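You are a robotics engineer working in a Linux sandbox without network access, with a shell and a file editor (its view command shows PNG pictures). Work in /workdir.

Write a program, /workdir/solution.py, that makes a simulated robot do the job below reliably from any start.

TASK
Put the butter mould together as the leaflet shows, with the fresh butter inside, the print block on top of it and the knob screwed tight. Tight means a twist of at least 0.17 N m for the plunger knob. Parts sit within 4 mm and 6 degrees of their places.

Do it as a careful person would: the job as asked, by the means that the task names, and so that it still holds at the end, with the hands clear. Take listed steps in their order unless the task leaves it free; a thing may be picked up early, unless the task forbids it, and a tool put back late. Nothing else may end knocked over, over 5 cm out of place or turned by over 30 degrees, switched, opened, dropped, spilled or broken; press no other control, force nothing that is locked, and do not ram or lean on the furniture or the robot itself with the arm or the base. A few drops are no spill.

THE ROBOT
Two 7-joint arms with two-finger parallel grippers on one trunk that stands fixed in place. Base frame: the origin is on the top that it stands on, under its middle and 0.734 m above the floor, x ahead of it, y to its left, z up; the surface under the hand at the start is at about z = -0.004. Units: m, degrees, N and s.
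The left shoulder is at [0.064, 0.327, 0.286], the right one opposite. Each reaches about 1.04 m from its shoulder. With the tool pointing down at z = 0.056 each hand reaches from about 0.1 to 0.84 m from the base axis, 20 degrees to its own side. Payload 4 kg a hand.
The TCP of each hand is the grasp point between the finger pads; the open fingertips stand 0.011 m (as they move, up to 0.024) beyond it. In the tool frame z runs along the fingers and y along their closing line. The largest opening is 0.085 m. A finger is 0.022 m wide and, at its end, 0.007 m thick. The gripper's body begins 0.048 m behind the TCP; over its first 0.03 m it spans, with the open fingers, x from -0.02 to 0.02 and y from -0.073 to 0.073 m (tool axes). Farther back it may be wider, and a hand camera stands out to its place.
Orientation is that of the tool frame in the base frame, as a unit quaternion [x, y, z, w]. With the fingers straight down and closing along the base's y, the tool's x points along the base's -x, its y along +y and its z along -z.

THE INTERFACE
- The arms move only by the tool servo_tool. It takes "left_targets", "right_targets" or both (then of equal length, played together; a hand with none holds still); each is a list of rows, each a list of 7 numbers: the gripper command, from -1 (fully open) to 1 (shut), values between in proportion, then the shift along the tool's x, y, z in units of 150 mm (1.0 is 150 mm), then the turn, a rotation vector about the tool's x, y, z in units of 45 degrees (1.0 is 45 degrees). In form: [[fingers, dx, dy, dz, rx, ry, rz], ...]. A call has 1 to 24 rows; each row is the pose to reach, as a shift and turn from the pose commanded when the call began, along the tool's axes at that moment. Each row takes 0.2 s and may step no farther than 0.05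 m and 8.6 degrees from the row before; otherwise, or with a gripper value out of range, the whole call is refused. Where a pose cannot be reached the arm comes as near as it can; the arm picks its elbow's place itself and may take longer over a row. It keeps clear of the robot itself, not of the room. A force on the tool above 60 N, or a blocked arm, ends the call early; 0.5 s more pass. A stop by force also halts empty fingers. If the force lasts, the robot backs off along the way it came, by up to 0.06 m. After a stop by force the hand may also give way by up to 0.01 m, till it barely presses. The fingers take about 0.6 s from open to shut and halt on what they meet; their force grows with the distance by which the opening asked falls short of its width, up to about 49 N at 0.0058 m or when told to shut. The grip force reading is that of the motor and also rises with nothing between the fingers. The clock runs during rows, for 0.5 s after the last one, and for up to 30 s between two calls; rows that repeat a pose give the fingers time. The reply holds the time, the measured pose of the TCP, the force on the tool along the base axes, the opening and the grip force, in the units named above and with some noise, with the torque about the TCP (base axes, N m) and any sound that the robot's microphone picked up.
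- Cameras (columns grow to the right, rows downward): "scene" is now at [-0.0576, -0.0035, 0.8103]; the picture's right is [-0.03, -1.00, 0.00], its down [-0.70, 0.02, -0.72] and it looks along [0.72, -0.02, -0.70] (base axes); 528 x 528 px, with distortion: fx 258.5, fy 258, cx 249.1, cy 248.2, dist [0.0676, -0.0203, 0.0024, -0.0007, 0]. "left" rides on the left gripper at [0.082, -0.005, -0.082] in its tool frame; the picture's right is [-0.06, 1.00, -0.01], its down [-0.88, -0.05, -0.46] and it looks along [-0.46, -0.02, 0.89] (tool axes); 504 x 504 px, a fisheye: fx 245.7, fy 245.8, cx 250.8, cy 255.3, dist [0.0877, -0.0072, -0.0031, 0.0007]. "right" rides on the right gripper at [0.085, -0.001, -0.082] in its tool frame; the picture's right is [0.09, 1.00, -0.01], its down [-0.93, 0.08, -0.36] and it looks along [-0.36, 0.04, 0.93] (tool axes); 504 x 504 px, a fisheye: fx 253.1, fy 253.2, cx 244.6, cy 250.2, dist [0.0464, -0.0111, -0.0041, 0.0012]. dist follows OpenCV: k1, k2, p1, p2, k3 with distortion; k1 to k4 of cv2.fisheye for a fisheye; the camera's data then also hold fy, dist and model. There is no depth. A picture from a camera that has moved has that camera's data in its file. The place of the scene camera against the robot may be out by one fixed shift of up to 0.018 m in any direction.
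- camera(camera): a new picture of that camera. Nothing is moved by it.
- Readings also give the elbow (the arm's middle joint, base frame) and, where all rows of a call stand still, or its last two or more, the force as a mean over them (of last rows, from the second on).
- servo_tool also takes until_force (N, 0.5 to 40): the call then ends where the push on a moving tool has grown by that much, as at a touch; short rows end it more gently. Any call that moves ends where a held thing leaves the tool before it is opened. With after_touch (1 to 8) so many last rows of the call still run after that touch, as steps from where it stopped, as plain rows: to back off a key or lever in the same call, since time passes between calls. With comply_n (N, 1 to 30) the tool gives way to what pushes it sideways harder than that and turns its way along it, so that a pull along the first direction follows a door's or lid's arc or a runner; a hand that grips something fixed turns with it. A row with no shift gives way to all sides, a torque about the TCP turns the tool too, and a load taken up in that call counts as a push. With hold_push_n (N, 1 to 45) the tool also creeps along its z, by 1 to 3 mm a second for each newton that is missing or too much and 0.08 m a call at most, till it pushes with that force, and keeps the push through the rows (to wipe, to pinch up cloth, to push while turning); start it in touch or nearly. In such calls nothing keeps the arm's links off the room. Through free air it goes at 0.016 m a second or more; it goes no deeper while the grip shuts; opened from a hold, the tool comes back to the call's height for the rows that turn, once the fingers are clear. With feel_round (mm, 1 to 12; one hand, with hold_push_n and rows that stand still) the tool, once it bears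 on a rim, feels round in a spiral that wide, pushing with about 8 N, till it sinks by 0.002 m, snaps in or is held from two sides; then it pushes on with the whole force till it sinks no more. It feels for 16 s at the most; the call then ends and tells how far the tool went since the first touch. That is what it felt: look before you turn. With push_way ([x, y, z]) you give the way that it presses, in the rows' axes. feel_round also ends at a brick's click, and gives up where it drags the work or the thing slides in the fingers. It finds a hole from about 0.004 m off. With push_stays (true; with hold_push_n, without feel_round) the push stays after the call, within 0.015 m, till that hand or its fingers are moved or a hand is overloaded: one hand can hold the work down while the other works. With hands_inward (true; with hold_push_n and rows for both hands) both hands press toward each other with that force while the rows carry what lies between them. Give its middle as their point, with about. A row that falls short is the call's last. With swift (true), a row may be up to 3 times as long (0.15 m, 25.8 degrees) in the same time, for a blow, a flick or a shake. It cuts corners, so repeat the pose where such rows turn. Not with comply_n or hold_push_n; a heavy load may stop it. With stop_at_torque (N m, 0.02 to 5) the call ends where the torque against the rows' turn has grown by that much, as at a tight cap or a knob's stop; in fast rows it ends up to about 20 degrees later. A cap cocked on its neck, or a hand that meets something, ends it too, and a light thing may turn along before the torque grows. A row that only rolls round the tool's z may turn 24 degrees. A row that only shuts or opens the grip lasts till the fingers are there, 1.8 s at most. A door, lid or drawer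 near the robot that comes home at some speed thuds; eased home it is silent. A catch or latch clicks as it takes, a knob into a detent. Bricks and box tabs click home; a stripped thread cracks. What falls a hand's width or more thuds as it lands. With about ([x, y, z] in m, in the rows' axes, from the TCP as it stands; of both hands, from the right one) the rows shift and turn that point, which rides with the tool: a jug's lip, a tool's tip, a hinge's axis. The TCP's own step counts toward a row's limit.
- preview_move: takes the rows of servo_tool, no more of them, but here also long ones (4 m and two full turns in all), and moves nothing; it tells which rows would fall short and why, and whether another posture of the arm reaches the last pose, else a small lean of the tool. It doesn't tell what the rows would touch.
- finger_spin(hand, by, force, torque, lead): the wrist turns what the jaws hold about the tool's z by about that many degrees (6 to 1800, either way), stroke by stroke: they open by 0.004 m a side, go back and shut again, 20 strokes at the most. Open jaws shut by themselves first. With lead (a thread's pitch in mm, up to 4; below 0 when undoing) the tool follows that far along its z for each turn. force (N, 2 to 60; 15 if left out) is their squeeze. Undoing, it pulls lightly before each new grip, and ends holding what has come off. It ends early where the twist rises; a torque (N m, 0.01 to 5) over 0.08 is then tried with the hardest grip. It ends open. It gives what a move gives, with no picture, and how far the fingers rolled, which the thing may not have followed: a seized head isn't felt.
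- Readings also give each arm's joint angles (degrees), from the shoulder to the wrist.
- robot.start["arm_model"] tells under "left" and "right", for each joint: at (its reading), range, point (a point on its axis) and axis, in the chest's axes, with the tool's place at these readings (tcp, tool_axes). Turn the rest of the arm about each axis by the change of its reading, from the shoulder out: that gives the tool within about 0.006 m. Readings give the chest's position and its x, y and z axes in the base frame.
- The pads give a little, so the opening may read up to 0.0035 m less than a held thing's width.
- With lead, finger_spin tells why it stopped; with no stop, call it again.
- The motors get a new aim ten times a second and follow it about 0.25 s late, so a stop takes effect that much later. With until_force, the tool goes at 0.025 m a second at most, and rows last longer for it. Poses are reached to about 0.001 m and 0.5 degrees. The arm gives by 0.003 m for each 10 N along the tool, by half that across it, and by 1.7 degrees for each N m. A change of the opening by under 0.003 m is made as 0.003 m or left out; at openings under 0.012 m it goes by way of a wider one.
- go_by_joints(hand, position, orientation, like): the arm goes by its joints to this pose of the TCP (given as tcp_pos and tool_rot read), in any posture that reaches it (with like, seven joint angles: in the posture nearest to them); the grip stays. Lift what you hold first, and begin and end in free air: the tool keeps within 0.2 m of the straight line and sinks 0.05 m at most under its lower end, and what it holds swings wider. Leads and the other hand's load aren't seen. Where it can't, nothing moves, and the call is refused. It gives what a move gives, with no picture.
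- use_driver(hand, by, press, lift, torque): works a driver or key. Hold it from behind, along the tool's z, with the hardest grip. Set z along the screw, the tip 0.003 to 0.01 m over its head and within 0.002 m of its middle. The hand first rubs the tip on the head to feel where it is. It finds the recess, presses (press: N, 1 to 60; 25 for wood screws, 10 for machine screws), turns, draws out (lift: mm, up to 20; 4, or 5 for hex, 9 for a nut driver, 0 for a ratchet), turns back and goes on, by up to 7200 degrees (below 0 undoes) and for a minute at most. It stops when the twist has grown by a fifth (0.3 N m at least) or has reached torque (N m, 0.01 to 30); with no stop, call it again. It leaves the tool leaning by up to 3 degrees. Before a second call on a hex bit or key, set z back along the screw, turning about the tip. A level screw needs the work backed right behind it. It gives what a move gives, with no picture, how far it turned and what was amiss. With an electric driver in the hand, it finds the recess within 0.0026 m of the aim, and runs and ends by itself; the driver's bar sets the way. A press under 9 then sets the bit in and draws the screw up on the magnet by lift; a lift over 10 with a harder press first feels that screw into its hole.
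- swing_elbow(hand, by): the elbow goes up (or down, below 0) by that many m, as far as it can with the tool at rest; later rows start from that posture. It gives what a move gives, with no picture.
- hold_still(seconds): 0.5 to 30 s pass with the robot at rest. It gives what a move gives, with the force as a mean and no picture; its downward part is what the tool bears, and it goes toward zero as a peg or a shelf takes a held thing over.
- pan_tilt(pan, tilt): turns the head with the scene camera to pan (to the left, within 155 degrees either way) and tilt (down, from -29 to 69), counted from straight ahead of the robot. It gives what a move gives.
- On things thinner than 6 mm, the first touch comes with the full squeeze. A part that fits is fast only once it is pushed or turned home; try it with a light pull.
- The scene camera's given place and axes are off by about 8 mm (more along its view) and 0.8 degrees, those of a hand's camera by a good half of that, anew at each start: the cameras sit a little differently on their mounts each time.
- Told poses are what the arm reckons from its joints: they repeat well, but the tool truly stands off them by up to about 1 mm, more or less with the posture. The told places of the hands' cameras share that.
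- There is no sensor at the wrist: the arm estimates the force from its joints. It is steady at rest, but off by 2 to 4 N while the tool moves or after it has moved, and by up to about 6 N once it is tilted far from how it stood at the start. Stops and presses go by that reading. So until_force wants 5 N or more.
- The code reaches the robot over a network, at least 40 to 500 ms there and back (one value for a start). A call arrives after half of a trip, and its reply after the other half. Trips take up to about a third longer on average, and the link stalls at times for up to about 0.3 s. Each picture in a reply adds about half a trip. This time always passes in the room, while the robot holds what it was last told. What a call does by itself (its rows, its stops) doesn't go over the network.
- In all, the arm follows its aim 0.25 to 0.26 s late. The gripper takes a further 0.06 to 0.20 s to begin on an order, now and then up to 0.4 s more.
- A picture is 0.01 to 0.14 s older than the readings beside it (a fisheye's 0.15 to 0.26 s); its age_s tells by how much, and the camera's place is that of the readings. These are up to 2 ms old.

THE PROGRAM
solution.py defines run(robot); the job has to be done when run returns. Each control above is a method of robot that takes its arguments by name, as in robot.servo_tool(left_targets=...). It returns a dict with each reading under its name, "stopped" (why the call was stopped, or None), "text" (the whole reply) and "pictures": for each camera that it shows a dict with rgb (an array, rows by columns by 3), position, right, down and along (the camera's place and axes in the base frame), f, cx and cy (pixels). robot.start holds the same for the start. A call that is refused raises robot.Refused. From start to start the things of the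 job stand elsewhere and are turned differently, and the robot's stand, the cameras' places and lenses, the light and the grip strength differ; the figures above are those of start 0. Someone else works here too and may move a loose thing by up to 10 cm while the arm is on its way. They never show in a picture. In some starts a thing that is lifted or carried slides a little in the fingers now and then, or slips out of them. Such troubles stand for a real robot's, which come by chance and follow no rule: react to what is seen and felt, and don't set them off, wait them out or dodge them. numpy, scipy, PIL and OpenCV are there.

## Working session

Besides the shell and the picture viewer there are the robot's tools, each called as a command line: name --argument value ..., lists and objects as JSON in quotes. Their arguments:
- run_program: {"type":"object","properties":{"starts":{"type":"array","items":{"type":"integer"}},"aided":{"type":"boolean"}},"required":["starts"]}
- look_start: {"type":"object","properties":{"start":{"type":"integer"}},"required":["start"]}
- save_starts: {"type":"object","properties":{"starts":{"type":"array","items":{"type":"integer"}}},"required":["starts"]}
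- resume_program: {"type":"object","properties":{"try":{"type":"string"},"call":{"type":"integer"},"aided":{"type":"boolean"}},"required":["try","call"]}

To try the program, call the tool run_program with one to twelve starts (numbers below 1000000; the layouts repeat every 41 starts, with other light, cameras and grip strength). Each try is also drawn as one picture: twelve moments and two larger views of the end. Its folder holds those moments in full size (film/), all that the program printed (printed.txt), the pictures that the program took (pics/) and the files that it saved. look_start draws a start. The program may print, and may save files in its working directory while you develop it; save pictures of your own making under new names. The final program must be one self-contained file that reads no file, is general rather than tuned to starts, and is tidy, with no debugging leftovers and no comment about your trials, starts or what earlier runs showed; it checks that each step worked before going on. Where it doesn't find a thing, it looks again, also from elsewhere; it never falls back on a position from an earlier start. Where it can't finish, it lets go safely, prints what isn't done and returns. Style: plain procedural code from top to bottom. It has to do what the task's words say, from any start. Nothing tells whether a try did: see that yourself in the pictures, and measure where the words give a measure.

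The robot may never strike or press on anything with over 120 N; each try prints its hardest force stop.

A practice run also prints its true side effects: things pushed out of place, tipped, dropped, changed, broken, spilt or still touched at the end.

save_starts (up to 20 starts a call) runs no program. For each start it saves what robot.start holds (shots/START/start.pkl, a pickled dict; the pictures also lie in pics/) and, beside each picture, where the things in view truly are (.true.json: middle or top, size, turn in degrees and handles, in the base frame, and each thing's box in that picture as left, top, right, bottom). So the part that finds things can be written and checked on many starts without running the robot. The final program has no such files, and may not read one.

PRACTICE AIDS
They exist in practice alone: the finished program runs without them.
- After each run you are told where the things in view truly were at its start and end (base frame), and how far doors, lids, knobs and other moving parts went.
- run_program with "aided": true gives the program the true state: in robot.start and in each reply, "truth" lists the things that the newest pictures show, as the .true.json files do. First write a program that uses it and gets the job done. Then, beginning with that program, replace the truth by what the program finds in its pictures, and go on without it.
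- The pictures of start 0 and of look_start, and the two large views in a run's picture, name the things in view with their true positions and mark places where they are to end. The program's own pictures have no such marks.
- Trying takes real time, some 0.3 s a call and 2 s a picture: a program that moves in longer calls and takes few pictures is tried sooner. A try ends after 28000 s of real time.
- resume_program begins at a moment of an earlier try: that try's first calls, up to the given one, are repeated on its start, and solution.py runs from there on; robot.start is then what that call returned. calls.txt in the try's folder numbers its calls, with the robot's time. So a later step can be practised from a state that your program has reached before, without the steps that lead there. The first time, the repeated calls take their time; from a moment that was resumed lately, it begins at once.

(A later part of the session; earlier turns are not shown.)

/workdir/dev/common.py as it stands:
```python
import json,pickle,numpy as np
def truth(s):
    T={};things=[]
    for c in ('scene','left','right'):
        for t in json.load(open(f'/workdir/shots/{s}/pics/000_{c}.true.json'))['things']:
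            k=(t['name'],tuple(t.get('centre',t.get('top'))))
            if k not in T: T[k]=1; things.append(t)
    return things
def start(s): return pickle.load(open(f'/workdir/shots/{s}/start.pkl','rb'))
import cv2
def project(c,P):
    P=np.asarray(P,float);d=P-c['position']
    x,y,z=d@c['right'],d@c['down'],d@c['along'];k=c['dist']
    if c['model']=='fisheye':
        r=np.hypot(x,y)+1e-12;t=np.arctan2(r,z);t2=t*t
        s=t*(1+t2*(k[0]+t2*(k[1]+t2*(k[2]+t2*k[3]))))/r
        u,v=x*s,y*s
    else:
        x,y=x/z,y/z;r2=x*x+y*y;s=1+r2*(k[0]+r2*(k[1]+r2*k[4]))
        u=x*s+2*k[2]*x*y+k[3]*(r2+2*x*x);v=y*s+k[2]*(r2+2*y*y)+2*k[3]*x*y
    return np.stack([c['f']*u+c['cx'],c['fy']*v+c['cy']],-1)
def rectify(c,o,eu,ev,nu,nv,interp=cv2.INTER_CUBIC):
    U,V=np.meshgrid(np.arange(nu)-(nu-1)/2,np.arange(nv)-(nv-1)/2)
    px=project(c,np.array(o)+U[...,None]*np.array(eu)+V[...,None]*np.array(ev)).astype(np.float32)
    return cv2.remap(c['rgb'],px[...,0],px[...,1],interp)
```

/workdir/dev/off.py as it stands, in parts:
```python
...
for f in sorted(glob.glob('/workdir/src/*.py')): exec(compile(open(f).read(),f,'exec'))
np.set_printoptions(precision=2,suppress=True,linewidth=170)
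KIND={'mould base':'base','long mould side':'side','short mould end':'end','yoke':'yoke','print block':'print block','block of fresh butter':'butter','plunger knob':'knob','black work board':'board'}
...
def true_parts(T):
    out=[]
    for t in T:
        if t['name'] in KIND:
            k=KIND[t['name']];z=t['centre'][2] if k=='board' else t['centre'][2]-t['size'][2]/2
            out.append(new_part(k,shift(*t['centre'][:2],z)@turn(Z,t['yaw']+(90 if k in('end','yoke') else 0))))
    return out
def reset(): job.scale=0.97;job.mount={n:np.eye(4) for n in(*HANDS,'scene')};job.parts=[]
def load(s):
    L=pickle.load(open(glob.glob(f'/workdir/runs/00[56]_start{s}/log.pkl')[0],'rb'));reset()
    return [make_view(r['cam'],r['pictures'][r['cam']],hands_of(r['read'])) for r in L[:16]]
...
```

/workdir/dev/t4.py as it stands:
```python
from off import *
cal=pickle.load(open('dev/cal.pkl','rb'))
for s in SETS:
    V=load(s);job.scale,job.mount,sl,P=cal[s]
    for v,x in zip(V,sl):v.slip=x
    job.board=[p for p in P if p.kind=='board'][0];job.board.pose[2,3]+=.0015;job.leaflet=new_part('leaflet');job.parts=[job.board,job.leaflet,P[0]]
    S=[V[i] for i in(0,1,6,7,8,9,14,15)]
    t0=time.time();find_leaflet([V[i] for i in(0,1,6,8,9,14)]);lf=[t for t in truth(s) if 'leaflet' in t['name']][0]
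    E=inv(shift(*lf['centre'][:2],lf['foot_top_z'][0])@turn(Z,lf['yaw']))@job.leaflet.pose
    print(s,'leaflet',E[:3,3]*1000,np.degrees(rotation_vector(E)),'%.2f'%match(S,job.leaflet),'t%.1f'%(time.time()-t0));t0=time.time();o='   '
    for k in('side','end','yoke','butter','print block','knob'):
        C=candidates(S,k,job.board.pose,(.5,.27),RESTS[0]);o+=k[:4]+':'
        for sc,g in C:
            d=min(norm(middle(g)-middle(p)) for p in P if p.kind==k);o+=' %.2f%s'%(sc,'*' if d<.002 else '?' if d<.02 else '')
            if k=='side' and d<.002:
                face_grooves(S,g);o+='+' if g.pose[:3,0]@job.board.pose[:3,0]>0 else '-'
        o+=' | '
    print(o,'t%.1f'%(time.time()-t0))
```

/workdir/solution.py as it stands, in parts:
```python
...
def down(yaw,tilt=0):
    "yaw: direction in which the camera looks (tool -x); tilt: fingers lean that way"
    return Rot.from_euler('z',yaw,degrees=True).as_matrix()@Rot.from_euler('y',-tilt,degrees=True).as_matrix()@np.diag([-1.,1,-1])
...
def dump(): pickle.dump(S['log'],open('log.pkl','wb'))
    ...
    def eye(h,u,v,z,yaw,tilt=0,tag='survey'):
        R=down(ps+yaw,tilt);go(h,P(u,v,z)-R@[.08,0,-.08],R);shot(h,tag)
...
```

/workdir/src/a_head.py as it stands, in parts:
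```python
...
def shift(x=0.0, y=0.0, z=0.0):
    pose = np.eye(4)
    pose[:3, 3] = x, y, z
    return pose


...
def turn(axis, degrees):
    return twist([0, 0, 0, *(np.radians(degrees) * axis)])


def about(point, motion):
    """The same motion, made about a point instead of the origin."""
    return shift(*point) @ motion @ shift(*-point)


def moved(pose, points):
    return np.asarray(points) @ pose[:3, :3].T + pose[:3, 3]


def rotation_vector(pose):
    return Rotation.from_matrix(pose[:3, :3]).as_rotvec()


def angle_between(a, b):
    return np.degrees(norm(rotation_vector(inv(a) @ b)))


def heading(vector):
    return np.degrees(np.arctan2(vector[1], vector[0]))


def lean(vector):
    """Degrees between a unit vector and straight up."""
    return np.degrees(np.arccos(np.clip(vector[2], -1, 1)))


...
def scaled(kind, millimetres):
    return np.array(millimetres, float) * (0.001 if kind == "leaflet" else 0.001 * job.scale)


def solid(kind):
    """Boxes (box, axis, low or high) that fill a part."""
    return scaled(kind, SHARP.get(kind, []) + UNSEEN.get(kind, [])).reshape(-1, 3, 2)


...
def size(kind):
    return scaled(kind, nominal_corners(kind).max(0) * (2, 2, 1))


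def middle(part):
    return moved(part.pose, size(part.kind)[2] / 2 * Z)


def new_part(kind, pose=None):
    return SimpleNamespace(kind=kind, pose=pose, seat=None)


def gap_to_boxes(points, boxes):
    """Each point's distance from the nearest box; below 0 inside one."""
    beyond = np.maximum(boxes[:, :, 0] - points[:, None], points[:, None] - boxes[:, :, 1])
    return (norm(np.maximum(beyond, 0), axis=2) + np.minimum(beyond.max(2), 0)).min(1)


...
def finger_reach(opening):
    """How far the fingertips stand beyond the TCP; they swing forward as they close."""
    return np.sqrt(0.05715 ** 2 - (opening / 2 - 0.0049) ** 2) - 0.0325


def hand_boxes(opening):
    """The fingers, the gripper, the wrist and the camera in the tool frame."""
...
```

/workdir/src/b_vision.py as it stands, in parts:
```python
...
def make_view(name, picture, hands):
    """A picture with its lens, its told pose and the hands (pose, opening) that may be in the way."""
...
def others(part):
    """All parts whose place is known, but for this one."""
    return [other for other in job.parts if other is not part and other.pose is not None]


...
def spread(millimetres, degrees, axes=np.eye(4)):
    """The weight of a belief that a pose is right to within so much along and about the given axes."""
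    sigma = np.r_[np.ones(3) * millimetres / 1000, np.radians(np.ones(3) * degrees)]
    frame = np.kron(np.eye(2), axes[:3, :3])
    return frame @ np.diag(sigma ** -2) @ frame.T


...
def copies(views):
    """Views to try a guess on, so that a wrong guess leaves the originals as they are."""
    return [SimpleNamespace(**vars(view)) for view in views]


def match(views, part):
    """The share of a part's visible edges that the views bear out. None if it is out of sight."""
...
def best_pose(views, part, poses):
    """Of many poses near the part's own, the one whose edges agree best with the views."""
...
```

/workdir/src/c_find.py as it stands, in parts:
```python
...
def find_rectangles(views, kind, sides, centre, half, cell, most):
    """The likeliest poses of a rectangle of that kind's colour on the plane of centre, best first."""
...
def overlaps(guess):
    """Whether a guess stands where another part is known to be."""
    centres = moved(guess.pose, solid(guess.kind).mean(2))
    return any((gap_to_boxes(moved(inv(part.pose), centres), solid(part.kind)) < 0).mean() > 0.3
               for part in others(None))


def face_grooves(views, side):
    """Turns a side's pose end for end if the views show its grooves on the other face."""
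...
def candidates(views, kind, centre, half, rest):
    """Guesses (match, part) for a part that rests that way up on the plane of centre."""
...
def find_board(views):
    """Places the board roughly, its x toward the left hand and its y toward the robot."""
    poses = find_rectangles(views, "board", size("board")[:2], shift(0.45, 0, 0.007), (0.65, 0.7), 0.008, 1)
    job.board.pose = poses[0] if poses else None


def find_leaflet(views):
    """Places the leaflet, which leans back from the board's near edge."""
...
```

View /workdir/runs/006_start2/film.png

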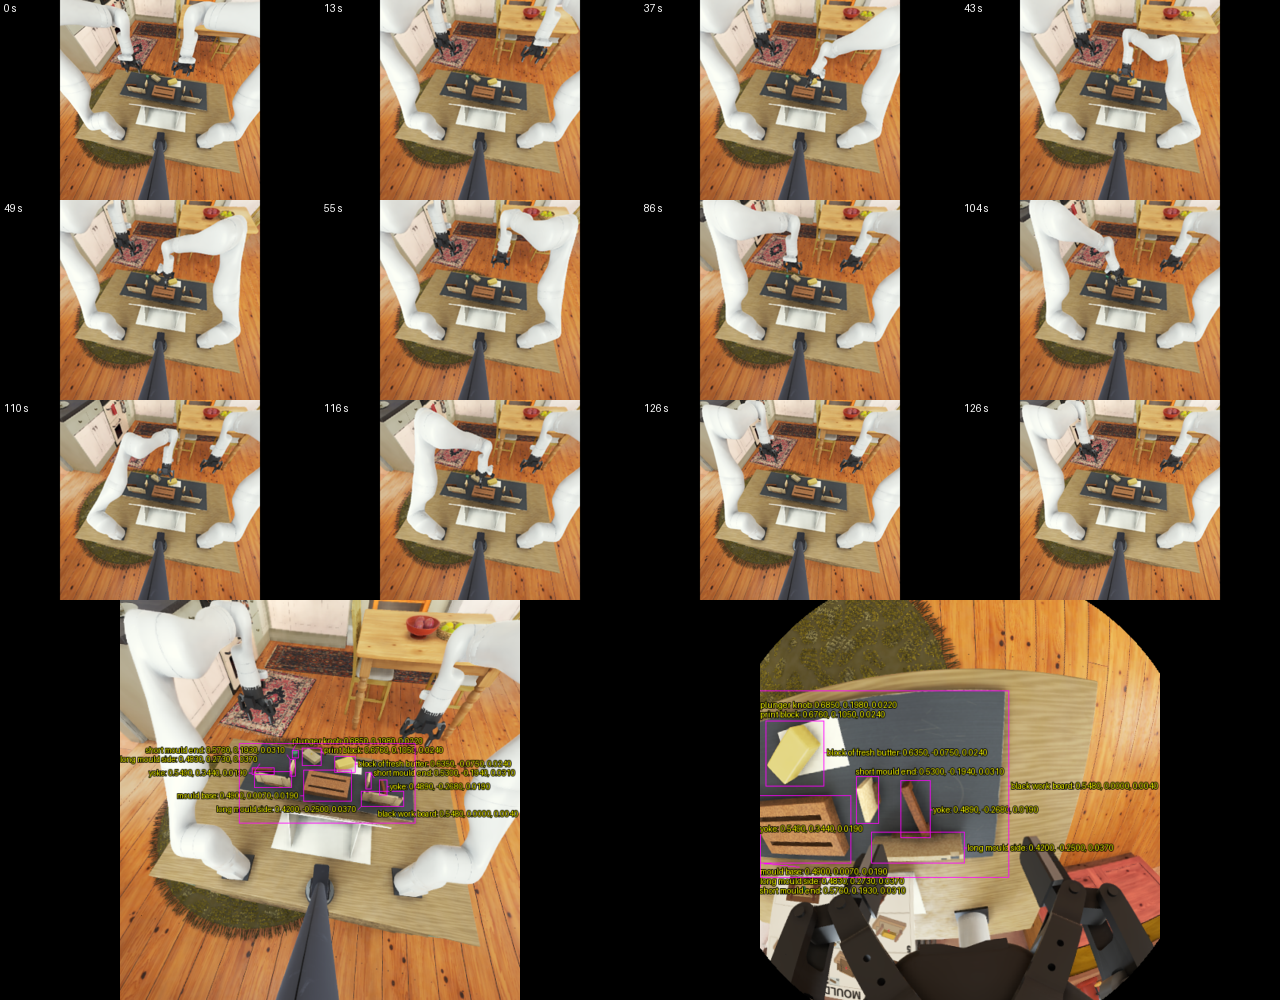

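```bash
cd /workdir && ls runs/006_start2/pics | head -8; cat runs/006_start2/pics/$(ls runs/006_start2/pics | grep json | sed -n 5p); df -h . | tail -1; du -sh runs/006_start2/*; python3 - <<'E'
import pickle
L=pickle.load(open('runs/006_start2/log.pkl','rb'))
r=L[0]
print({k:v for k,v in r['pictures']['right'].items() if k!='rgb'})
print(r['read'])
print(r.get('truth')[:2])
E
```

```text
000_left.json
000_left.png
000_right.json
000_right.png
000_scene.json
000_scene.png
008_right.json
008_right.png
{"position": [0.4187, -0.083, 0.3193], "right": [0.1318, 0.9891, 0.0656], "down": [0.867, -0.1471, 0.476], "along": [0.4805, -0.0059, -0.877], "f": 245.5, "cx": 247.3, "cy": 258.8, "fy": 245.5, "dist": [0.0759, 0.0114, -0.0029, 0.0015], "model": "fisheye", "age_s": 0.178}/dev/vda        252G  1.9G   80G   3% /
4.0K	runs/006_start2/calls.txt
2.8M	runs/006_start2/film
1.3M	runs/006_start2/film.png
13M	runs/006_start2/log.pkl
7.7M	runs/006_start2/pics
0	runs/006_start2/printed.txt
8.0K	runs/006_start2/solution.py
{'position': array([ 0.3908, -0.3114,  0.3184]), 'right': array([0.1339, 0.9887, 0.0678]), 'down': array([ 0.8663, -0.15  ,  0.4765]), 'along': array([ 0.4813, -0.0051, -0.8766]), 'f': 245.5, 'cx': 247.3, 'cy': 258.8, 'fy': 245.5, 'dist': array([ 0.0759,  0.0114, -0.0029,  0.0015]), 'model': 'fisheye', 'age_s': 0.177}
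{'stopped': None, 'text': 'clock: 16.3\nleft_tcp_pos: [0.5763, 0.2989, 0.3399]\nleft_tool_rot: [0.998, -0.063, -0.002, 0.0]\nleft_wrist_force: [1.0, -0.9, -1.9]\nleft_mean force: [1.08, -0.91, -1.91]\nleft_torque: [0.11, 0.16, 0.0]\nleft_gripper_width: 0.0852\nleft_finger_force: 0.0\nleft_joint angles: [2.8, 29.0, -1.0, 61.8, 0.5, 89.3, 3.5]\nleft_elbow: [0.2639, 0.3251, 0.654]\nright_tcp_pos: [0.47, -0.323, 0.2397]\nright_tool_rot: [0.061, 0.998, 0.0, -0.001]\nright_wrist_force: [1.7, -0.4, 0.6]\nright_mean force: [1.78, -0.36, 0.67]\nright_torque: [0.08, 0.35, -0.04]\nright_gripper_width: 0.0852\nright_finger_force: 0.1\nright_joint angles: [-17.9, 19.8, -25.2, 97.5, 9.1, 64.8, 163.1]\nright_elbow: [0.191, -0.3791, 0.683]\nchest position: [0.0, -0.0, 0.2857]\nchest axes: [[1.0, 0.0, 0.0], [0.0, 1.0, 0.0], [0.0, 0.0, 1.0]]\nhead pan, tilt: [4.8, 60.3]', 'clock': 16.3, 'left_tcp_pos': [0.5763, 0.2989, 0.3399], 'left_tool_rot': [0.998, -0.063, -0.002, 0.0], 'left_wrist_force': [1.0, -0.9, -1.9], 'left_mean force': [1.08, -0.91, -1.91], 'left_torque': [0.11, 0.16, 0.0], 'left_gripper_width': 0.0852, 'left_finger_force': 0.0, 'left_joint angles': [2.8, 29.0, -1.0, 61.8, 0.5, 89.3, 3.5], 'left_elbow': [0.2639, 0.3251, 0.654], 'right_tcp_pos': [0.47, -0.323, 0.2397], 'right_tool_rot': [0.061, 0.998, 0.0, -0.001], 'right_wrist_force': [1.7, -0.4, 0.6], 'right_mean force': [1.78, -0.36, 0.67], 'right_torque': [0.08, 0.35, -0.04], 'right_gripper_width': 0.0852, 'right_finger_force': 0.1, 'right_joint angles': [-17.9, 19.8, -25.2, 97.5, 9.1, 64.8, 163.1], 'right_elbow': [0.191, -0.3791, 0.683], 'chest position': [0.0, -0.0, 0.2857], 'chest axes': [[1.0, 0.0, 0.0], [0.0, 1.0, 0.0], [0.0, 0.0, 1.0]], 'head pan, tilt': [4.8, 60.3]}
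[{'name': 'mould base', 'centre': [0.49, 0.007, 0.019], 'size': [0.215, 0.127, 0.029], 'yaw': 83.0, 'tilt': 0, 'foot_top_z': [0.004, 0.034]}, {'name': 'long mould side', 'centre': [0.42, -0.25, 0.037], 'size': [0.176, 0.011, 0.064], 'yaw': 83.0, 'tilt': 0, 'foot_top_z': [0.004, 0.069]}]
```

```bash
cd /workdir && cat > src/d_motion.py <<'E'
# ---------------------------------------------------------------- the arms

SHOULDER = {"left": np.array([0.06, 0.329, 0.2858]), "right": np.array([0.06, -0.329, 0.2858])}
JOINT_SIGNS = {"left": (-1, 1, 1, 1, 1, 1, 1), "right": (1, 1, -1, 1, -1, 1, -1)}
JOINT_LIMITS = (165, 120, 165, 141, 165, 113, 166)
UPPER_ARM, FOREARM, WRIST = 0.4208, 0.3143, 0.3095
WIDE_OPEN = 0.085
CARRY_HEIGHT, HIGH = 0.19, 0.38
PARKED = {"left": shift(0.42, 0.48, HIGH) @ turn(Z, 203) @ turn(Y, 180),
          "right": shift(0.42, -0.44, HIGH) @ turn(Z, 163) @ turn(Y, 180)}


def joint_angles(hand, pose, roll):
    """The elbow-up joint angles for a pose, with the upper arm rolled by so many degrees. None if out of range."""
    wrist = moved(pose, -WRIST * Z) - SHOULDER[hand]
    cosine = (wrist @ wrist - UPPER_ARM ** 2 - FOREARM ** 2) / (2 * UPPER_ARM * FOREARM)
    if abs(cosine) > 0.9:
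        return None
    bend, roll, radius = np.arccos(cosine), np.radians(roll), norm(wrist[:2])
    ahead, aside = FOREARM * np.sin(bend) * np.array([np.cos(roll), np.sin(roll)])
    if abs(aside) > 0.9 * radius:
        return None
    swing = np.arctan2(wrist[1], wrist[0]) - np.arcsin(aside / radius)
    pitch = np.arctan2(np.sqrt(radius ** 2 - aside ** 2), wrist[2]) - np.arctan2(ahead, UPPER_ARM + FOREARM * cosine)
    forearm = Rotation.from_euler("ZYZ", [swing, pitch, roll]) * Rotation.from_euler("y", bend)
    rest = forearm.as_matrix().T @ pose[:3, :3] * (-1, -1, 1)
    angles = np.degrees([swing, pitch, roll, bend, np.arctan2(rest[1, 2], rest[0, 2]),
                         np.arccos(np.clip(rest[2, 2], -1, 1)), np.arctan2(rest[2, 1], -rest[2, 0])])
    return angles * JOINT_SIGNS[hand] if (np.abs(angles) < JOINT_LIMITS).all() else None


def posture(hand, *poses):
    """Joint angles for the first pose from which the arm reaches the others too. None if there are none."""
    for roll in (0, 18, -18, 36, -36):
        found = [joint_angles(hand, pose, roll) for pose in poses]
        if all(angles is not None for angles in found) and np.ptp(found, axis=0).max() < 90:
            return found[0]
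    return None


def within_reach(hand, pose):
    """The pose itself, or else the nearest one that the arm can take."""
    outward = (moved(pose, -WRIST * Z) - SHOULDER[hand]) * (1, 1, 0)
    to_ease = outward * (0.45 / norm(outward) - 1)
    for share, yaw in product(np.linspace(0, 1, 21), (0, 15, -15)):
        near = shift(*share * to_ease) @ about(pose[:3, 3], turn(Z, yaw)) @ pose
        if posture(hand, near) is not None:
            return near
    raise RuntimeError(f"the {hand} hand can't get near {np.round(pose[:3, 3], 2)}")


def at_height(pose, z):
    return shift(z=z - pose[2, 3]) @ pose


def tool(hand):
    pose = shift(*job.reply[f"{hand}_tcp_pos"])
    pose[:3, :3] = Rotation.from_quat(job.reply[f"{hand}_tool_rot"]).as_matrix()
    return pose


def opening(hand):
    return job.reply[f"{hand}_gripper_width"]


def call(control, **arguments):
    """Works a control of the robot; what the hands hold goes with them. True unless the call was stopped."""
    grips = {hand: inv(tool(hand)) @ part.pose for hand, part in job.held.items()}
    try:
        job.reply = getattr(job.robot, control)(**arguments)
    except job.robot.Refused as refusal:
        raise RuntimeError(f"{control} was refused: {refusal}") from refusal
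    for hand, part in job.held.items():
        part.pose = tool(hand) @ grips[hand]
    return not job.reply["stopped"]


def move(hand, goal, step=0.03, **options):
    """Moves a hand straight to a pose, at a speed of one step a row. True unless something stopped it."""
    way = inv(tool(hand)) @ goal
    degrees = np.degrees(rotation_vector(way))
    count = int(np.clip(np.ceil(max(norm(way[:3, 3]) / step, norm(degrees) / 5)), 1, 24))
    fingers = np.clip(1 - 2 * job.asked[hand] / WIDE_OPEN, -1, 1)
    rows = [np.r_[fingers, share * way[:3, 3] / 0.15, share * degrees / 45].tolist()
            for share in np.arange(1, count + 1) / count]
    return call("servo_tool", **{f"{hand}_targets": rows}, **options)


def set_fingers(hand, width):
    job.asked[hand] = width
    move(hand, tool(hand))


def rise(hand, z=CARRY_HEIGHT):
    if tool(hand)[2, 3] < z - 0.002:
        move(hand, at_height(tool(hand), z), 0.02)


def travel(hand, goal, *later):
    """Goes to a pose in free air, over the leaflet if that is near the way, ready for the later poses."""
    stops = [(goal, *later)]
    line = np.linspace(tool(hand)[:3, 3], goal[:3, 3], 20)
    if job.leaflet.pose is None or gap_to_boxes(moved(inv(job.leaflet.pose), line), solid("leaflet")).min() < 0.1:
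        stops[:0] = [(within_reach(hand, at_height(pose, HIGH)),) for pose in (tool(hand), goal)
                     if pose[2, 3] < HIGH - 0.03]
    for poses in stops:
        pose = poses[0]
        if not call("go_by_joints", hand=hand, position=pose[:3, 3].tolist(), like=posture(hand, *poses).tolist(),
                    orientation=Rotation.from_matrix(pose[:3, :3]).as_quat().tolist()):
            raise RuntimeError(f"the {hand} arm stopped: {job.reply['stopped']}")


def park(hand):
    if norm(tool(hand)[:3, 3] - PARKED[hand][:3, 3]) > 0.01:
        rise(hand)
        travel(hand, PARKED[hand])


def look(camera):
    """A new view from that camera, taken with the robot at rest."""
    call("hold_still", seconds=0.5)
    picture = job.robot.camera(camera=camera)["pictures"][camera]
    return make_view(camera, picture, [(tool(hand), opening(hand)) for hand in HANDS])


def viewpoint(centre, x, y, z, yaw, tilt=0):
    """The tool's pose with its camera at x, y, z from centre, facing toward yaw and tipped up by tilt."""
    return centre @ shift(x, y, z) @ turn(Z, yaw) @ turn(Y, 180 - tilt) @ shift(-0.08, 0, 0.08)


def look_from(hand, poses):
    """Views from the hand's camera at these poses, visited in the order that turns the wrist least."""
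    park(OTHER[hand])
    rise(hand)
    poses = sorted((within_reach(hand, pose) for pose in poses), key=lambda pose: posture(hand, pose)[6])
    first, last = (abs(posture(hand, poses[end])[6] - job.reply[f"{hand}_joint angles"][6]) for end in (0, -1))
    views = []
    for pose in poses if first < last else poses[::-1]:
        travel(hand, pose)
        views.append(look(hand))
    return views


E
cat > src/e_survey.py <<'E'
# ---------------------------------------------------------------- learning where everything is

FOUND = 0.55
RESTING = spread((4, 4, 1), (1, 1, 4))


def missing():
    return [part for part in job.loose if part.pose is None]


def identify(views, centre, half, rests=RESTS[:1]):
    """Seeks the parts whose place is unknown, on the board and then on the table beside it."""
    for rest, drop in product(rests, (0, size("board")[2] + scaled("board", 12))):
        for kinds in (("side", "end", "print block", "butter"), ("yoke", "knob")):
            guesses = [guess for kind in kinds if kind in [part.kind for part in missing()]
                       for guess in candidates(views, kind, centre @ shift(z=-drop), half, rest)]
            dbg("identify", drop, [(g.kind, round(s, 2), mm(middle(g))) for s, g in guesses if s > 0.35])  #DBG
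            for score, guess in sorted(guesses, key=lambda entry: -entry[0]):
                wanted = [part for part in missing() if part.kind == guess.kind]
                if wanted and score > FOUND and not overlaps(guess):
                    wanted[0].pose = guess.pose
                    if guess.kind == "side":
                        face_grooves(views, wanted[0])


def board_views(hand):
    way = 1 if hand == "left" else -1
    return look_from(hand, [viewpoint(job.board.pose, way * x, y, 0.315, yaw)
                            for x, (y, yaw) in product((0.1, 0.33), ((0.12, -90), (-0.14, 90)))])


def base_views(hand):
    way = 1 if hand == "left" else -1
    places = ((0, 0.02, 0.225, -90, -15), (way * 0.13, 0, 0.21, 90 + way * 90, 20),
              (0, -0.13, 0.21, 90, 20), (-way * 0.06, 0, 0.225, 90 - way * 90, 0))
    return look_from(hand, [viewpoint(job.base.pose, *place) for place in places])


def survey():
    """Finds the board, the base and the parts, and with them the parts' scale and how the cameras sit."""
    hands = [(tool(hand), opening(hand)) for hand in HANDS]
    views = [make_view(name, picture, hands) for name, picture in job.reply["pictures"].items()]
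    for hand in HANDS:
        rise(hand, HIGH)
    for hand in HANDS:
        park(hand)
    for pan, tilt in ((0, 58), (25, 50), (-25, 50)):
        call("pan_tilt", pan=pan, tilt=tilt)
        views += [look(camera) for camera in job.mount]
        find_board(views)
        if job.board.pose is not None:
            break
    else:
        raise RuntimeError("the work board is not to be seen")
    find_leaflet(views)
    dbg("board", mm(job.board.pose[:3, 3]), heading(job.board.pose[:, 0]), "leaflet", mm(job.leaflet.pose[:3, 3]), heading(job.leaflet.pose[:, 0]))  #DBG

    views = board_views("right") + board_views("left")
    tops = find_rectangles(views, "base", size("base")[:2], job.board.pose @ shift(z=0.03), (0.3, 0.22), 0.004, 1)
    if not tops:
        raise RuntimeError("the mould's base is not to be seen")
    job.base.pose = tops[0] @ shift(z=-0.03) @ FLIPS[int(tops[0][:, 0] @ job.board.pose[:, 0] < 0)]
    find_leaflet(views)
    close = base_views("left") + base_views("right")
    fit(views + close, [job.base], [spread(10, (0.3, 0.3, 3))], (12, 12, 8, 6, 4, 3), calibrate=True)
    dbg("base", mm(job.base.pose[:3, 3]), heading(job.base.pose[:, 0]), match(views + close, job.base), job.scale)  #DBG
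    if match(views + close, job.base) < FOUND:
        raise RuntimeError("the mould's base doesn't look as it should")

    job.board.pose = at_height(job.board.pose, job.base.pose[2, 3])
    ranges = np.arange(-0.05, 0.051, 0.004), np.arange(-0.04, 0.041, 0.004), np.arange(-4, 4.1, 0.5)
    job.board.pose = best_pose(views, job.board, [job.board.pose @ shift(x, y) @ turn(Z, yaw)
                                                  for x, y, yaw in product(*ranges)])
    fit(copies(views), [job.board], [spread((4, 4, 0.001), (0.001, 0.001, 1))])
    find_leaflet(views)
    dbg("board", mm(job.board.pose[:3, 3]), heading(job.board.pose[:, 0]), "leaflet", mm(job.leaflet.pose[:3, 3]), heading(job.leaflet.pose[:, 0]))  #DBG
    identify(views, job.board.pose, (0.5, 0.27))
    found = [part for part in [job.base, *job.loose] if part.pose is not None]
    fit(views + close, found, [spread(3, 3)] * len(found), (4, 3, 2, 2), calibrate=True)
    dbg("survey scale", job.scale, [(p.kind, mm(middle(p)), round(heading(p.pose[:, 0]), 1), round(match(views, p), 2)) for p in found])  #DBG


def track(views, part, belief=RESTING):
    """Measures a part anew near where it was. False, and nothing changed, if the views don't show it there."""
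    before = part.pose
    fit(copies(views), [part], [belief], (8, 6, 4, 3, 2, 2))
    score = match(views[-1:], part) or 0.0
    dbg("track", part.kind, "%.2f" % score, delta(before, part.pose))  #DBG
    if score < 0.45:
        part.pose = before
    return score >= 0.45


def seek(hand, part):
    """Finds a part that is not where it was: first from around that place, then from all over the board."""
    views = []
    if part.pose is not None:
        centre, part.pose = at_height(shift(*middle(part)), job.board.pose[2, 3]), None
        for yaws in ((0, 90), (180, 270)):
            outward = heading(centre[:3, 3] - SHOULDER[hand])
            views += look_from(hand, [viewpoint(centre @ turn(Z, outward + yaw + 135), -0.1, 0, 0.29, 0) for yaw in yaws])
            identify(views, centre, (0.22, 0.22), RESTS)
            if part.pose is not None:
                return
    identify(views + board_views(hand) + board_views(OTHER[hand]), job.board.pose, (0.58, 0.36), RESTS)
    if part.pose is None:
        raise RuntimeError(f"a {part.kind} is not to be found")


E
cat > src/f_job.py <<'E'
# ---------------------------------------------------------------- the mould

# The leaflet's steps: the kind of part, and its x, y, z (mm) and yaw on the base.
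SEATS = [("side", 0, -33, 18, 0), ("side", 0, 33, 18, 180), ("end", -55, 0, 30, 90), ("end", 55, 0, 30, 90),
         ("yoke", -75, 0, 61, 90), ("yoke", 75, 0, 61, 90), ("butter", 0, 0, 30, 0),
         ("print block", 0, 0, 70, 0), ("knob", 0, 0, 98, 0)]
# In mm: how far a part goes into its seat, and the height on it to which the fingertips come down.
WAY_IN = {"side": 12, "end": 54, "yoke": 23, "butter": 54, "print block": 14, "knob": 12}
GRIP_HEIGHT = {"side": 42, "end": 32, "yoke": 18, "butter": 26, "print block": 15.5, "knob": 18}


def seated():
    return [part for part in job.loose if part.seat]


def seat_pose(seat):
    kind, x, y, z, yaw = seat
    if kind == "knob":
        block = next(part for part in job.loose if part.kind == "print block")
        return block.pose @ shift(z=size("print block")[2])
    return job.base.pose @ shift(*scaled(kind, (x, y, z))) @ turn(Z, yaw)


def nearest_turn(part, place):
    """Of the turns with which a part fits a place, the one nearest to its own."""
    yaw = heading((inv(place) @ part.pose)[:, 0])
    return place @ turn(Z, {"side": 0, "knob": yaw}.get(part.kind, 180 * round(yaw / 180)))


def sits(part, seat):
    place = nearest_turn(part, seat_pose(seat))
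    dbg("sits", seat, delta(place, part.pose))  #DBG
    return norm(middle(part) - middle(new_part(part.kind, place))) < 0.0025 and angle_between(place, part.pose) < 4


def track_mould(views):
    """Measures the base anew, and then the parts in it. False if the base is not where it was."""
    before = job.base.pose
    if not track(views, job.base, spread((3, 3, 0.2), (0.1, 0.1, 2))):
        return False
    for part in seated():
        part.pose = job.base.pose @ inv(before) @ part.pose
    return True


# ---------------------------------------------------------------- choosing a grip

def clearance(pose, width, obstacles):
    """The least gap between a hand at that pose and the obstacles."""
    boxes = hand_boxes(width)
    shares = np.array([way for way in product(np.linspace(0, 1, 9), repeat=3) if sum(0 < s < 1 for s in way) < 2])
    points = moved(pose, (boxes[:, None, :, 0] + shares * np.ptp(boxes, axis=2)[:, None]).reshape(-1, 3))
    return min(gap_to_boxes(moved(inv(part.pose), points), solid(part.kind)).min() for part in obstacles)


def grips(kind):
    """Costs and poses of the tool, in a part's own frame, that hold it from above across its thickness."""
    length, width, _ = size(kind)
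    offsets = {"side": (0, 0.1, -0.1, 0.2, -0.2), "knob": (0,)}.get(kind, (0, 0.1, -0.1, 0.2, -0.2, 0.3, -0.3))
    yaws = range(0, 360, 30 if kind == "knob" else 180)
    for offset, yaw, tilt in product(offsets, yaws, (0, 12, -12, 24, -24, 36, -36)):
        tips = shift(offset * length, 0, scaled(kind, GRIP_HEIGHT[kind]) + 0.008) @ turn(Z, yaw) @ turn(Y, 180 + tilt)
        yield 12 * abs(offset) + abs(tilt) / 10, tips @ shift(z=0.008 - finger_reach(width))


def reach_cost(hand, pose):
    """How awkward it is for a hand to come down to a pose from the carrying height; infinite if it can't."""
    angles = posture(hand, pose, at_height(pose, CARRY_HEIGHT))
    if angles is None:
        return np.inf
    return abs(angles[2]) / 30 + (angles[6] / 200) ** 2 + 4 * max(0, -pose[1, 3] * np.sign(SHOULDER[hand][1]))


def choose(seat):
    """The part, the hand, the grip and the opening that fill a seat most easily."""
    kind = seat[0]
    yaws = range(0, 360, {"side": 360, "knob": 90}.get(kind, 180))
    options = []
    for hand, (cost, grip) in product(HANDS, grips(kind)):
        cost += min(reach_cost(hand, seat_pose(seat) @ turn(Z, yaw) @ grip) for yaw in yaws)
        options += [(cost + reach_cost(hand, part.pose @ grip) + extra, part, hand, grip, size(kind)[1] + play)
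                    for part in job.loose if part.kind == kind and not part.seat and part.pose is not None
                    for extra, play in ((0, 0.024), (0.8, 0.008))]
    for cost, part, hand, grip, width in sorted(options, key=lambda option: option[0]):
        way_down = [shift(z=z) @ part.pose @ grip for z in (0, 0.02, 0.04)]
        if cost < np.inf and all(clearance(pose, width, others(part)) > 0.002 for pose in way_down):
            dbg("choose", seat, hand, "cost %.2f" % cost, mm(middle(part)), delta(np.eye(4), grip), width)  #DBG
            return part, hand, grip, width
    raise RuntimeError(f"no hand can take a {kind}")


# ---------------------------------------------------------------- taking and placing

def close_on(hand, part):
    width = size(part.kind)[1]
    set_fingers(hand, width + 0.004)
    set_fingers(hand, width - 0.001 if part.kind == "butter" else 0)
    dbg("grip", part.kind, mm(width), mm(opening(hand)), job.reply[f"{hand}_finger_force"])  #DBG
    if not -0.005 < opening(hand) - width < 0.003:
        raise RuntimeError(f"the fingers missed the {part.kind}")
    job.held[hand] = part


def pick(hand, part, grip, width):
    park(OTHER[hand])
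    travel(hand, at_height(part.pose @ grip, CARRY_HEIGHT), part.pose @ grip)
    views = [look(hand)]
    if track(views, part):
        move(hand, shift(z=0.04) @ part.pose @ grip)
        views.append(look(hand))
    if not track(views, part):
        seek(hand, part)
        return False
    job.asked[hand] = width
    move(hand, shift(z=0.03) @ part.pose @ grip, 0.003)
    if not move(hand, part.pose @ grip, 0.005, until_force=7):
        raise RuntimeError(f"the fingers met something beside the {part.kind}")
    close_on(hand, part)
    move(hand, shift(z=0.02) @ tool(hand), 0.007)
    rise(hand)
    return True


def track_held(hand, view):
    part = job.held[hand]
    if not track([view], part, spread((2, 0.5, 2), (0.3, 3, 0.5), tool(hand))):
        raise RuntimeError(f"the {part.kind} is not in the fingers as it was")


def aim(hand, seat):
    """Looks at the held part and the mould in one picture; gives the tool's pose with that part in its seat."""
    part, view = job.held[hand], look(hand)
    track_held(hand, view)
    if not track_mould([view]):
        raise RuntimeError("the mould is not where it was")
    return nearest_turn(part, seat_pose(seat)) @ inv(part.pose) @ tool(hand)


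def place(hand, seat):
    part = job.held[hand]
    kind, grip = part.kind, inv(part.pose) @ tool(hand)
    yaws = range(0, 360, {"side": 360, "knob": 30}.get(kind, 180))
    home = min((seat_pose(seat) @ turn(Z, yaw) @ grip for yaw in yaws), key=lambda pose: reach_cost(hand, pose))
    travel(hand, at_height(home, CARRY_HEIGHT), home)
    way_in, width = scaled(kind, WAY_IN[kind]), size(kind)[1]
    move(hand, shift(z=way_in + 0.01) @ aim(hand, seat), 0.02)
    home = aim(hand, seat)
    while min(clearance(home, width + play, others(part)) for play in (0, 0.008)) < 0.001:
        home = shift(z=0.0005) @ home
    move(hand, shift(z=way_in + 0.003) @ nearest_turn(part, seat_pose(seat)) @ inv(part.pose) @ tool(hand), 0.004)
    move(hand, shift(z=-0.0005) @ home, 0.002, until_force=7)
    dbg("placed", kind, delta(home, tool(hand)), "part", delta(nearest_turn(part, seat_pose(seat)), part.pose))  #DBG
    if kind == "knob":
        call("finger_spin", hand=hand, by=1800, lead=2, torque=0.25)
    del job.held[hand]
    set_fingers(hand, width + 0.008)
    move(hand, shift(z=0.04) @ tool(hand), 0.01)
    set_fingers(hand, WIDE_OPEN)
    view = look(hand)
    track_mould([view])
    part.pose = nearest_turn(part, seat_pose(seat))
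    if not (track([view], part, spread(2, 2)) and sits(part, seat)):
        print("NOT SEATED", seat)
    part.seat = seat
    rise(hand)


def run(robot):
    job.robot, job.reply, job.held, job.asked = robot, robot.start, {}, dict.fromkeys(HANDS, WIDE_OPEN)
    job.scale, job.mount = 0.97, dict.fromkeys((*HANDS, "scene"), np.eye(4))
    job.board, job.leaflet, job.base = new_part("board"), new_part("leaflet"), new_part("base")
    job.loose = [new_part(seat[0]) for seat in SEATS]
    job.parts = [job.board, job.leaflet, job.base, *job.loose]
    survey()
    for seat in SEATS:
        for _ in range(3):
            part, hand, grip, width = choose(seat)
            if pick(hand, part, grip, width):
                place(hand, seat)
                break
    for hand in HANDS:
        park(hand)
E
cat > dev/wrap.py <<'E'


# ================= development wrapper =================
import pickle as _pickle, copy as _copy, time as _time, traceback as _tb
_LOG, _TXT = [], []
def mm(x): return np.round(np.asarray(x) * 1000, 1).tolist()
def delta(a, b):
    d = inv(a) @ b
    return "d%s r%s" % (mm(d[:3, 3]), np.round(np.degrees(rotation_vector(d)), 1).tolist())
def dbg(*a): _TXT.append("    " + " ".join(("%.4g" % x if isinstance(x, float) else str(x)) for x in a).replace("np.float64", "").replace("np.float32", ""))
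def _state(): return _copy.deepcopy({k: v for k, v in vars(job).items() if k not in ("robot", "reply", "views")})
class _Proxy:
    def __init__(s, r): s.r, s.start, s.Refused = r, {k: v for k, v in r.start.items() if k != "truth"}, r.Refused
    def __getattr__(s, name):
        def f(**kw):
            n = len(_LOG) + 1
            try: r = getattr(s.r, name)(**kw)
            except s.Refused as e:
                _LOG.append(dict(name=name, kw=kw, refused=str(e))); _TXT.append(f"{n} {name} REFUSED {e}"); raise
            e = dict(name=name, kw=kw, reply={k: v for k, v in r.items() if k != "pictures"}, state=_state() if name == "camera" else None)
            e["pictures"] = {c: {k: v for k, v in p.items() if k != "rgb"} for c, p in (r.get("pictures") or {}).items()}
            _LOG.append(e)
            h = kw.get("hand") or ("left" if "left_targets" in kw else "right" if "right_targets" in kw else None)
            if h:
                known = ("clock", "left_", "right_", "chest", "head", "left joints allow", "right joints allow")
                extra = [l for l in r["text"].split("\n") if not l.startswith(known)]
                opts = {k: v for k, v in kw.items() if k not in ("hand", "position", "orientation", "like", h + "_targets")}
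                _TXT.append(f"{n} t{r['clock']} {name[:5]} {h[0]} {opts or ''} p{mm(r[h + '_tcp_pos'])} F{r[h + '_wrist_force']} w{mm(r[h + '_gripper_width'])} g{r[h + '_finger_force']}" + (f" q{np.round(r[h + '_joint angles']).astype(int).tolist()}" if name != "servo_tool" else "") + (f" {extra}" if extra else ""))
            elif name != "hold_still": _TXT.append(f"{n} {name} {list(kw.values())}")
            return {k: v for k, v in r.items() if k != "truth"}
        return f
_run = run
def run(robot):
    t0 = _time.process_time()
    try: _run(_Proxy(robot))
    except Exception:
        _TXT.append(_tb.format_exc()); print(_tb.format_exc()[-400:])
    print("cpu %.0f calls %d" % (_time.process_time() - t0, len(_LOG)))
    open("log.txt", "w").write("\n".join(_TXT) + "\n")
    _pickle.dump(dict(log=_LOG, start={k: v for k, v in robot.start.items()}, end=_state()), open("log.pkl", "wb"))
E
cat > dev/build.py <<'E'
"build.py [final]: concatenates src/*.py into solution.py (with the logging wrapper unless final)"
import sys,glob
text=''.join(open(f).read() for f in sorted(glob.glob('/workdir/src/*.py')))
if 'final' in sys.argv: text=''.join(l for l in text.splitlines(True) if '#DBG' not in l)
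else: text+=open('/workdir/dev/wrap.py').read()
compile(text,'solution.py','exec');open('/workdir/solution.py','w').write(text);print(len(text.splitlines()),'lines')
E
python3 - <<'E'
import re
p='/workdir/dev/off.py';t=open(p).read()
t=t.replace("np.set_printoptions","""def mm(x): return np.round(np.asarray(x) * 1000, 1).tolist()
def delta(a, b):
    d = inv(a) @ b
    return "d%s r%s" % (mm(d[:3, 3]), np.round(np.degrees(rotation_vector(d)), 1).tolist())
VERBOSE=[True]
def dbg(*a):
    if VERBOSE[0]: print("    " + " ".join(("%.4g" % x if isinstance(x, float) else str(x)) for x in a).replace("np.float64", "").replace("np.float32", ""))
np.set_printoptions""",1)
t+='''
def true_job(s):
    "job state from the saved truth of a start"
    reset();T=truth(s);job.scale=[t for t in T if 'board' in t['name']][0]['size'][0]/.87;P=true_parts(T)
    job.board=[p for p in P if p.kind=='board'][0];job.base=[p for p in P if p.kind=='base'][0];job.loose=[p for p in P if p.kind not in('board','base')]
    lf=[t for t in T if 'leaflet' in t['name']]
    job.leaflet=new_part('leaflet',shift(*lf[0]['centre'][:2],lf[0]['foot_top_z'][0]+.004)@turn(Z,lf[0]['yaw']+LEAFTURN)@shift(0,-.075)@turn(X,-29) if lf else None)
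    job.parts=[job.board,job.leaflet,job.base,*job.loose];job.held={}
LEAFTURN=0
'''
open(p,'w').write(t)
E
python3 dev/t4.py 2>&1 | grep leaflet | head -3
cat > dev/t6.py <<'E'
"planner on all layouts"
from off import *
VERBOSE[0]=False
for s in range(40):
    true_job(s);o='%2d '%s;t0=time.time()
    for seat in SEATS:
        try:
            part,hand,grip,width=choose(seat)
            o+=' %s:%s'%(seat[0][:2],hand[0])+('t%d'%round(lean(-grip[:3,2])) if lean(-grip[:3,2])>1 else '')+('o%d'%round(moved(grip,.016*Z)[0]*1000) if abs(moved(grip,.016*Z)[0])>.004 else '')+('n' if width-size(seat[0])[1]<.02 else '')
            a=posture(hand,part.pose@grip,at_height(part.pose@grip,CARRY_HEIGHT))
            if a[2]: o+='r%d'%round(a[2])
            part.pose=seat_pose(seat);part.seat=seat
        except RuntimeError as e: o+=' %s:FAIL(%d)'%(seat[0],len([p for p in job.loose if p.kind==seat[0]]))
        except StopIteration: o+=' nopb'
    print(o,'t%.1f'%(time.time()-t0))
E
python3 dev/t6.py
```

```text
0 leaflet [  0.22 -97.43   5.29] [-29.26   0.01   0.52] 0.85 t1.3
2 leaflet [ -1.02 -96.06   5.69] [-28.29   0.06  -0.37] 0.83 t1.1
3 leaflet [  0.75 -97.11   5.59] [-28.3   -0.     0.41] 0.89 t1.1
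 0  si:r si:l en:r en:l yo:r yo:l bu:r pr:l kn:l t1.1
 1  si:r si:l en:r en:l yo:r yo:l bu:r pr:lt12 kn:l t1.0
 2  si:r si:l en:r en:l yo:r yo:l bu:r pr:l kn:l t1.0
 3  si:r si:l en:l en:l yo:l yo:lt12 bu:r pr:r kn:l t1.2
 4  si:r si:l en:l en:l yo:l yo:r bu:r pr:l kn:lt24 t1.2
 5  si:l si:l en:l en:r yo:l yo:r bu:r pr:l kn:r t1.2
 6  si:r si:l en:l en:l yo:r yo:lt24 bu:r pr:r kn:l t1.1
 7  si:l si:l en:l en:r yo:l yo:l bu:r pr:r kn:l t1.3Traceback (most recent call last):
  File "/workdir/dev/t6.py", line 5, in <module>
    true_job(s);o='%2d '%s;t0=time.time()
    ~~~~~~~~^^^
  File "/workdir/dev/off.py", line 43, in true_job
    reset();T=truth(s);job.scale=[t for t in T if 'board' in t['name']][0]['size'][0]/.87;P=true_parts(T)
                                 ~~~~~~~~~~~~~~~~~~~~~~~~~~~~~~~~~~~~~~^^^
IndexError: list index out of range
```

```bash
cd /workdir && python3 - <<'E'
p='/workdir/dev/off.py';t=open(p).read()
t=t.replace("job.scale=[t for t in T if 'board' in t['name']][0]['size'][0]/.87;P=true_parts(T)\n    job.board=[p for p in P if p.kind=='board'][0];job.base=[p for p in P if p.kind=='base'][0];","job.scale=[t for t in T if t['name']=='mould base'][0]['size'][0]/.22;P=true_parts(T)\n    job.base=[p for p in P if p.kind=='base'][0];job.board=new_part('board',job.base.pose@shift(0,-.06*job.scale));").replace("shift(0,-.075)","shift(0,-.097)")
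open(p,'w').write(t)
E
python3 dev/t6.py | tail -33; python3 dev/build.py
```

```text
 7  si:l si:l en:l en:r yo:l yo:l bu:r pr:r kn:l t1.3
 8  si:r si:l en:l en:l yo:l yo:l bu:r pr:l kn:l t1.2
 9  si:r si:l en:l en:l yo:l yo:r bu:r pr:r kn:lt12 t1.2
10  si:r si:l en:l en:r yo:r yo:lo10 bu:r pr:r kn:l t1.3
11  si:r si:l en:l en:l yo:l yo:l bu:l pr:r kn:lt12 t1.3
12  si:r si:l en:r en:l yo:r yo:l bu:r pr:r kn:l t1.1
13  si:r si:l en:l en:l yo:l yo:r bu:r pr:r kn:lt12 t1.2
14  si:r si:l en:r en:l yo:r yo:l bu:r pr:r kn:l t1.0
15  si:l si:l en:l en:l yo:l yo:r bu:l pr:r kn:lt12 t1.2
16  si:r si:l en:l en:r yo:l yo:r bu:r pr:r kn:r t1.3
17  si:l si:l en:l en:l yo:l yo:r bu:l pr:r kn:l t1.3
18  si:r si:l en:l en:l yo:l yo:l bu:r pr:r kn:l t1.2
19  si:l si:r en:r en:l yo:r yo:l bu:r pr:l kn:l t1.0
20  si:l si:l en:l en:r yo:r yo:lt12o-10 bu:r pr:r kn:r t1.2
21  si:r si:l en:r en:l yo:r yo:l bu:r pr:r kn:l t1.0
22  si:r si:l en:l en:l yo:r yo:lt12 bu:r pr:r kn:l t1.2
23  si:l si:r en:l en:r yo:r yo:l bu:r pr:l kn:l t1.0
24  si:r si:l en:l en:l yo:r yoke:FAIL(2) bu:r pr:r kn:l t1.1
25  si:l si:l en:l en:r yo:l yo:l bu:r pr:r kn:lt12 t1.2
26  si:l si:r en:r en:l yo:r yo:l bu:lt12 pr:rt12 kn:l t1.0
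27  si:r si:l en:l en:l yo:l yo:r bu:r pr:r kn:l t1.1
28  si:r si:l en:l en:l yo:r yo:lt12 bu:r pr:r kn:lt24 t1.1
29  si:r si:l en:l en:l yo:l yo:r bu:r pr:l kn:l t1.2
30  si:r si:l en:l en:l yo:r yo:rt36 bu:r pr:r kn:l t1.2
31  si:r si:l en:r en:l yo:r yo:l bu:r pr:r kn:l t1.0
32  si:l si:l en:l en:r yo:r yo:lo10 bu:r pr:r kn:l t1.2
33  si:l si:r en:l en:r yo:l yo:r bu:r pr:l kn:l t1.0
34  si:l si:l en:l en:r yo:l yo:l bu:r pr:r kn:l t1.2
35  si:r si:l en:r en:l yo:r yo:l bu:r pr:r kn:l t1.0
36  si:l si:r en:l en:l yo:l yo:r bu:l pr:l kn:l t1.1
37  si:r si:l en:l en:l yo:l yo:r bu:l pr:r kn:l t1.3
38  si:r si:l en:l en:l yo:l yo:r bu:lt12n pr:r kn:lt12 t1.3
39  si:l si:l en:r en:lt12o18n yo:rt12 yo:lt12 bu:r pr:r kn:l t1.8
1056 lines
```

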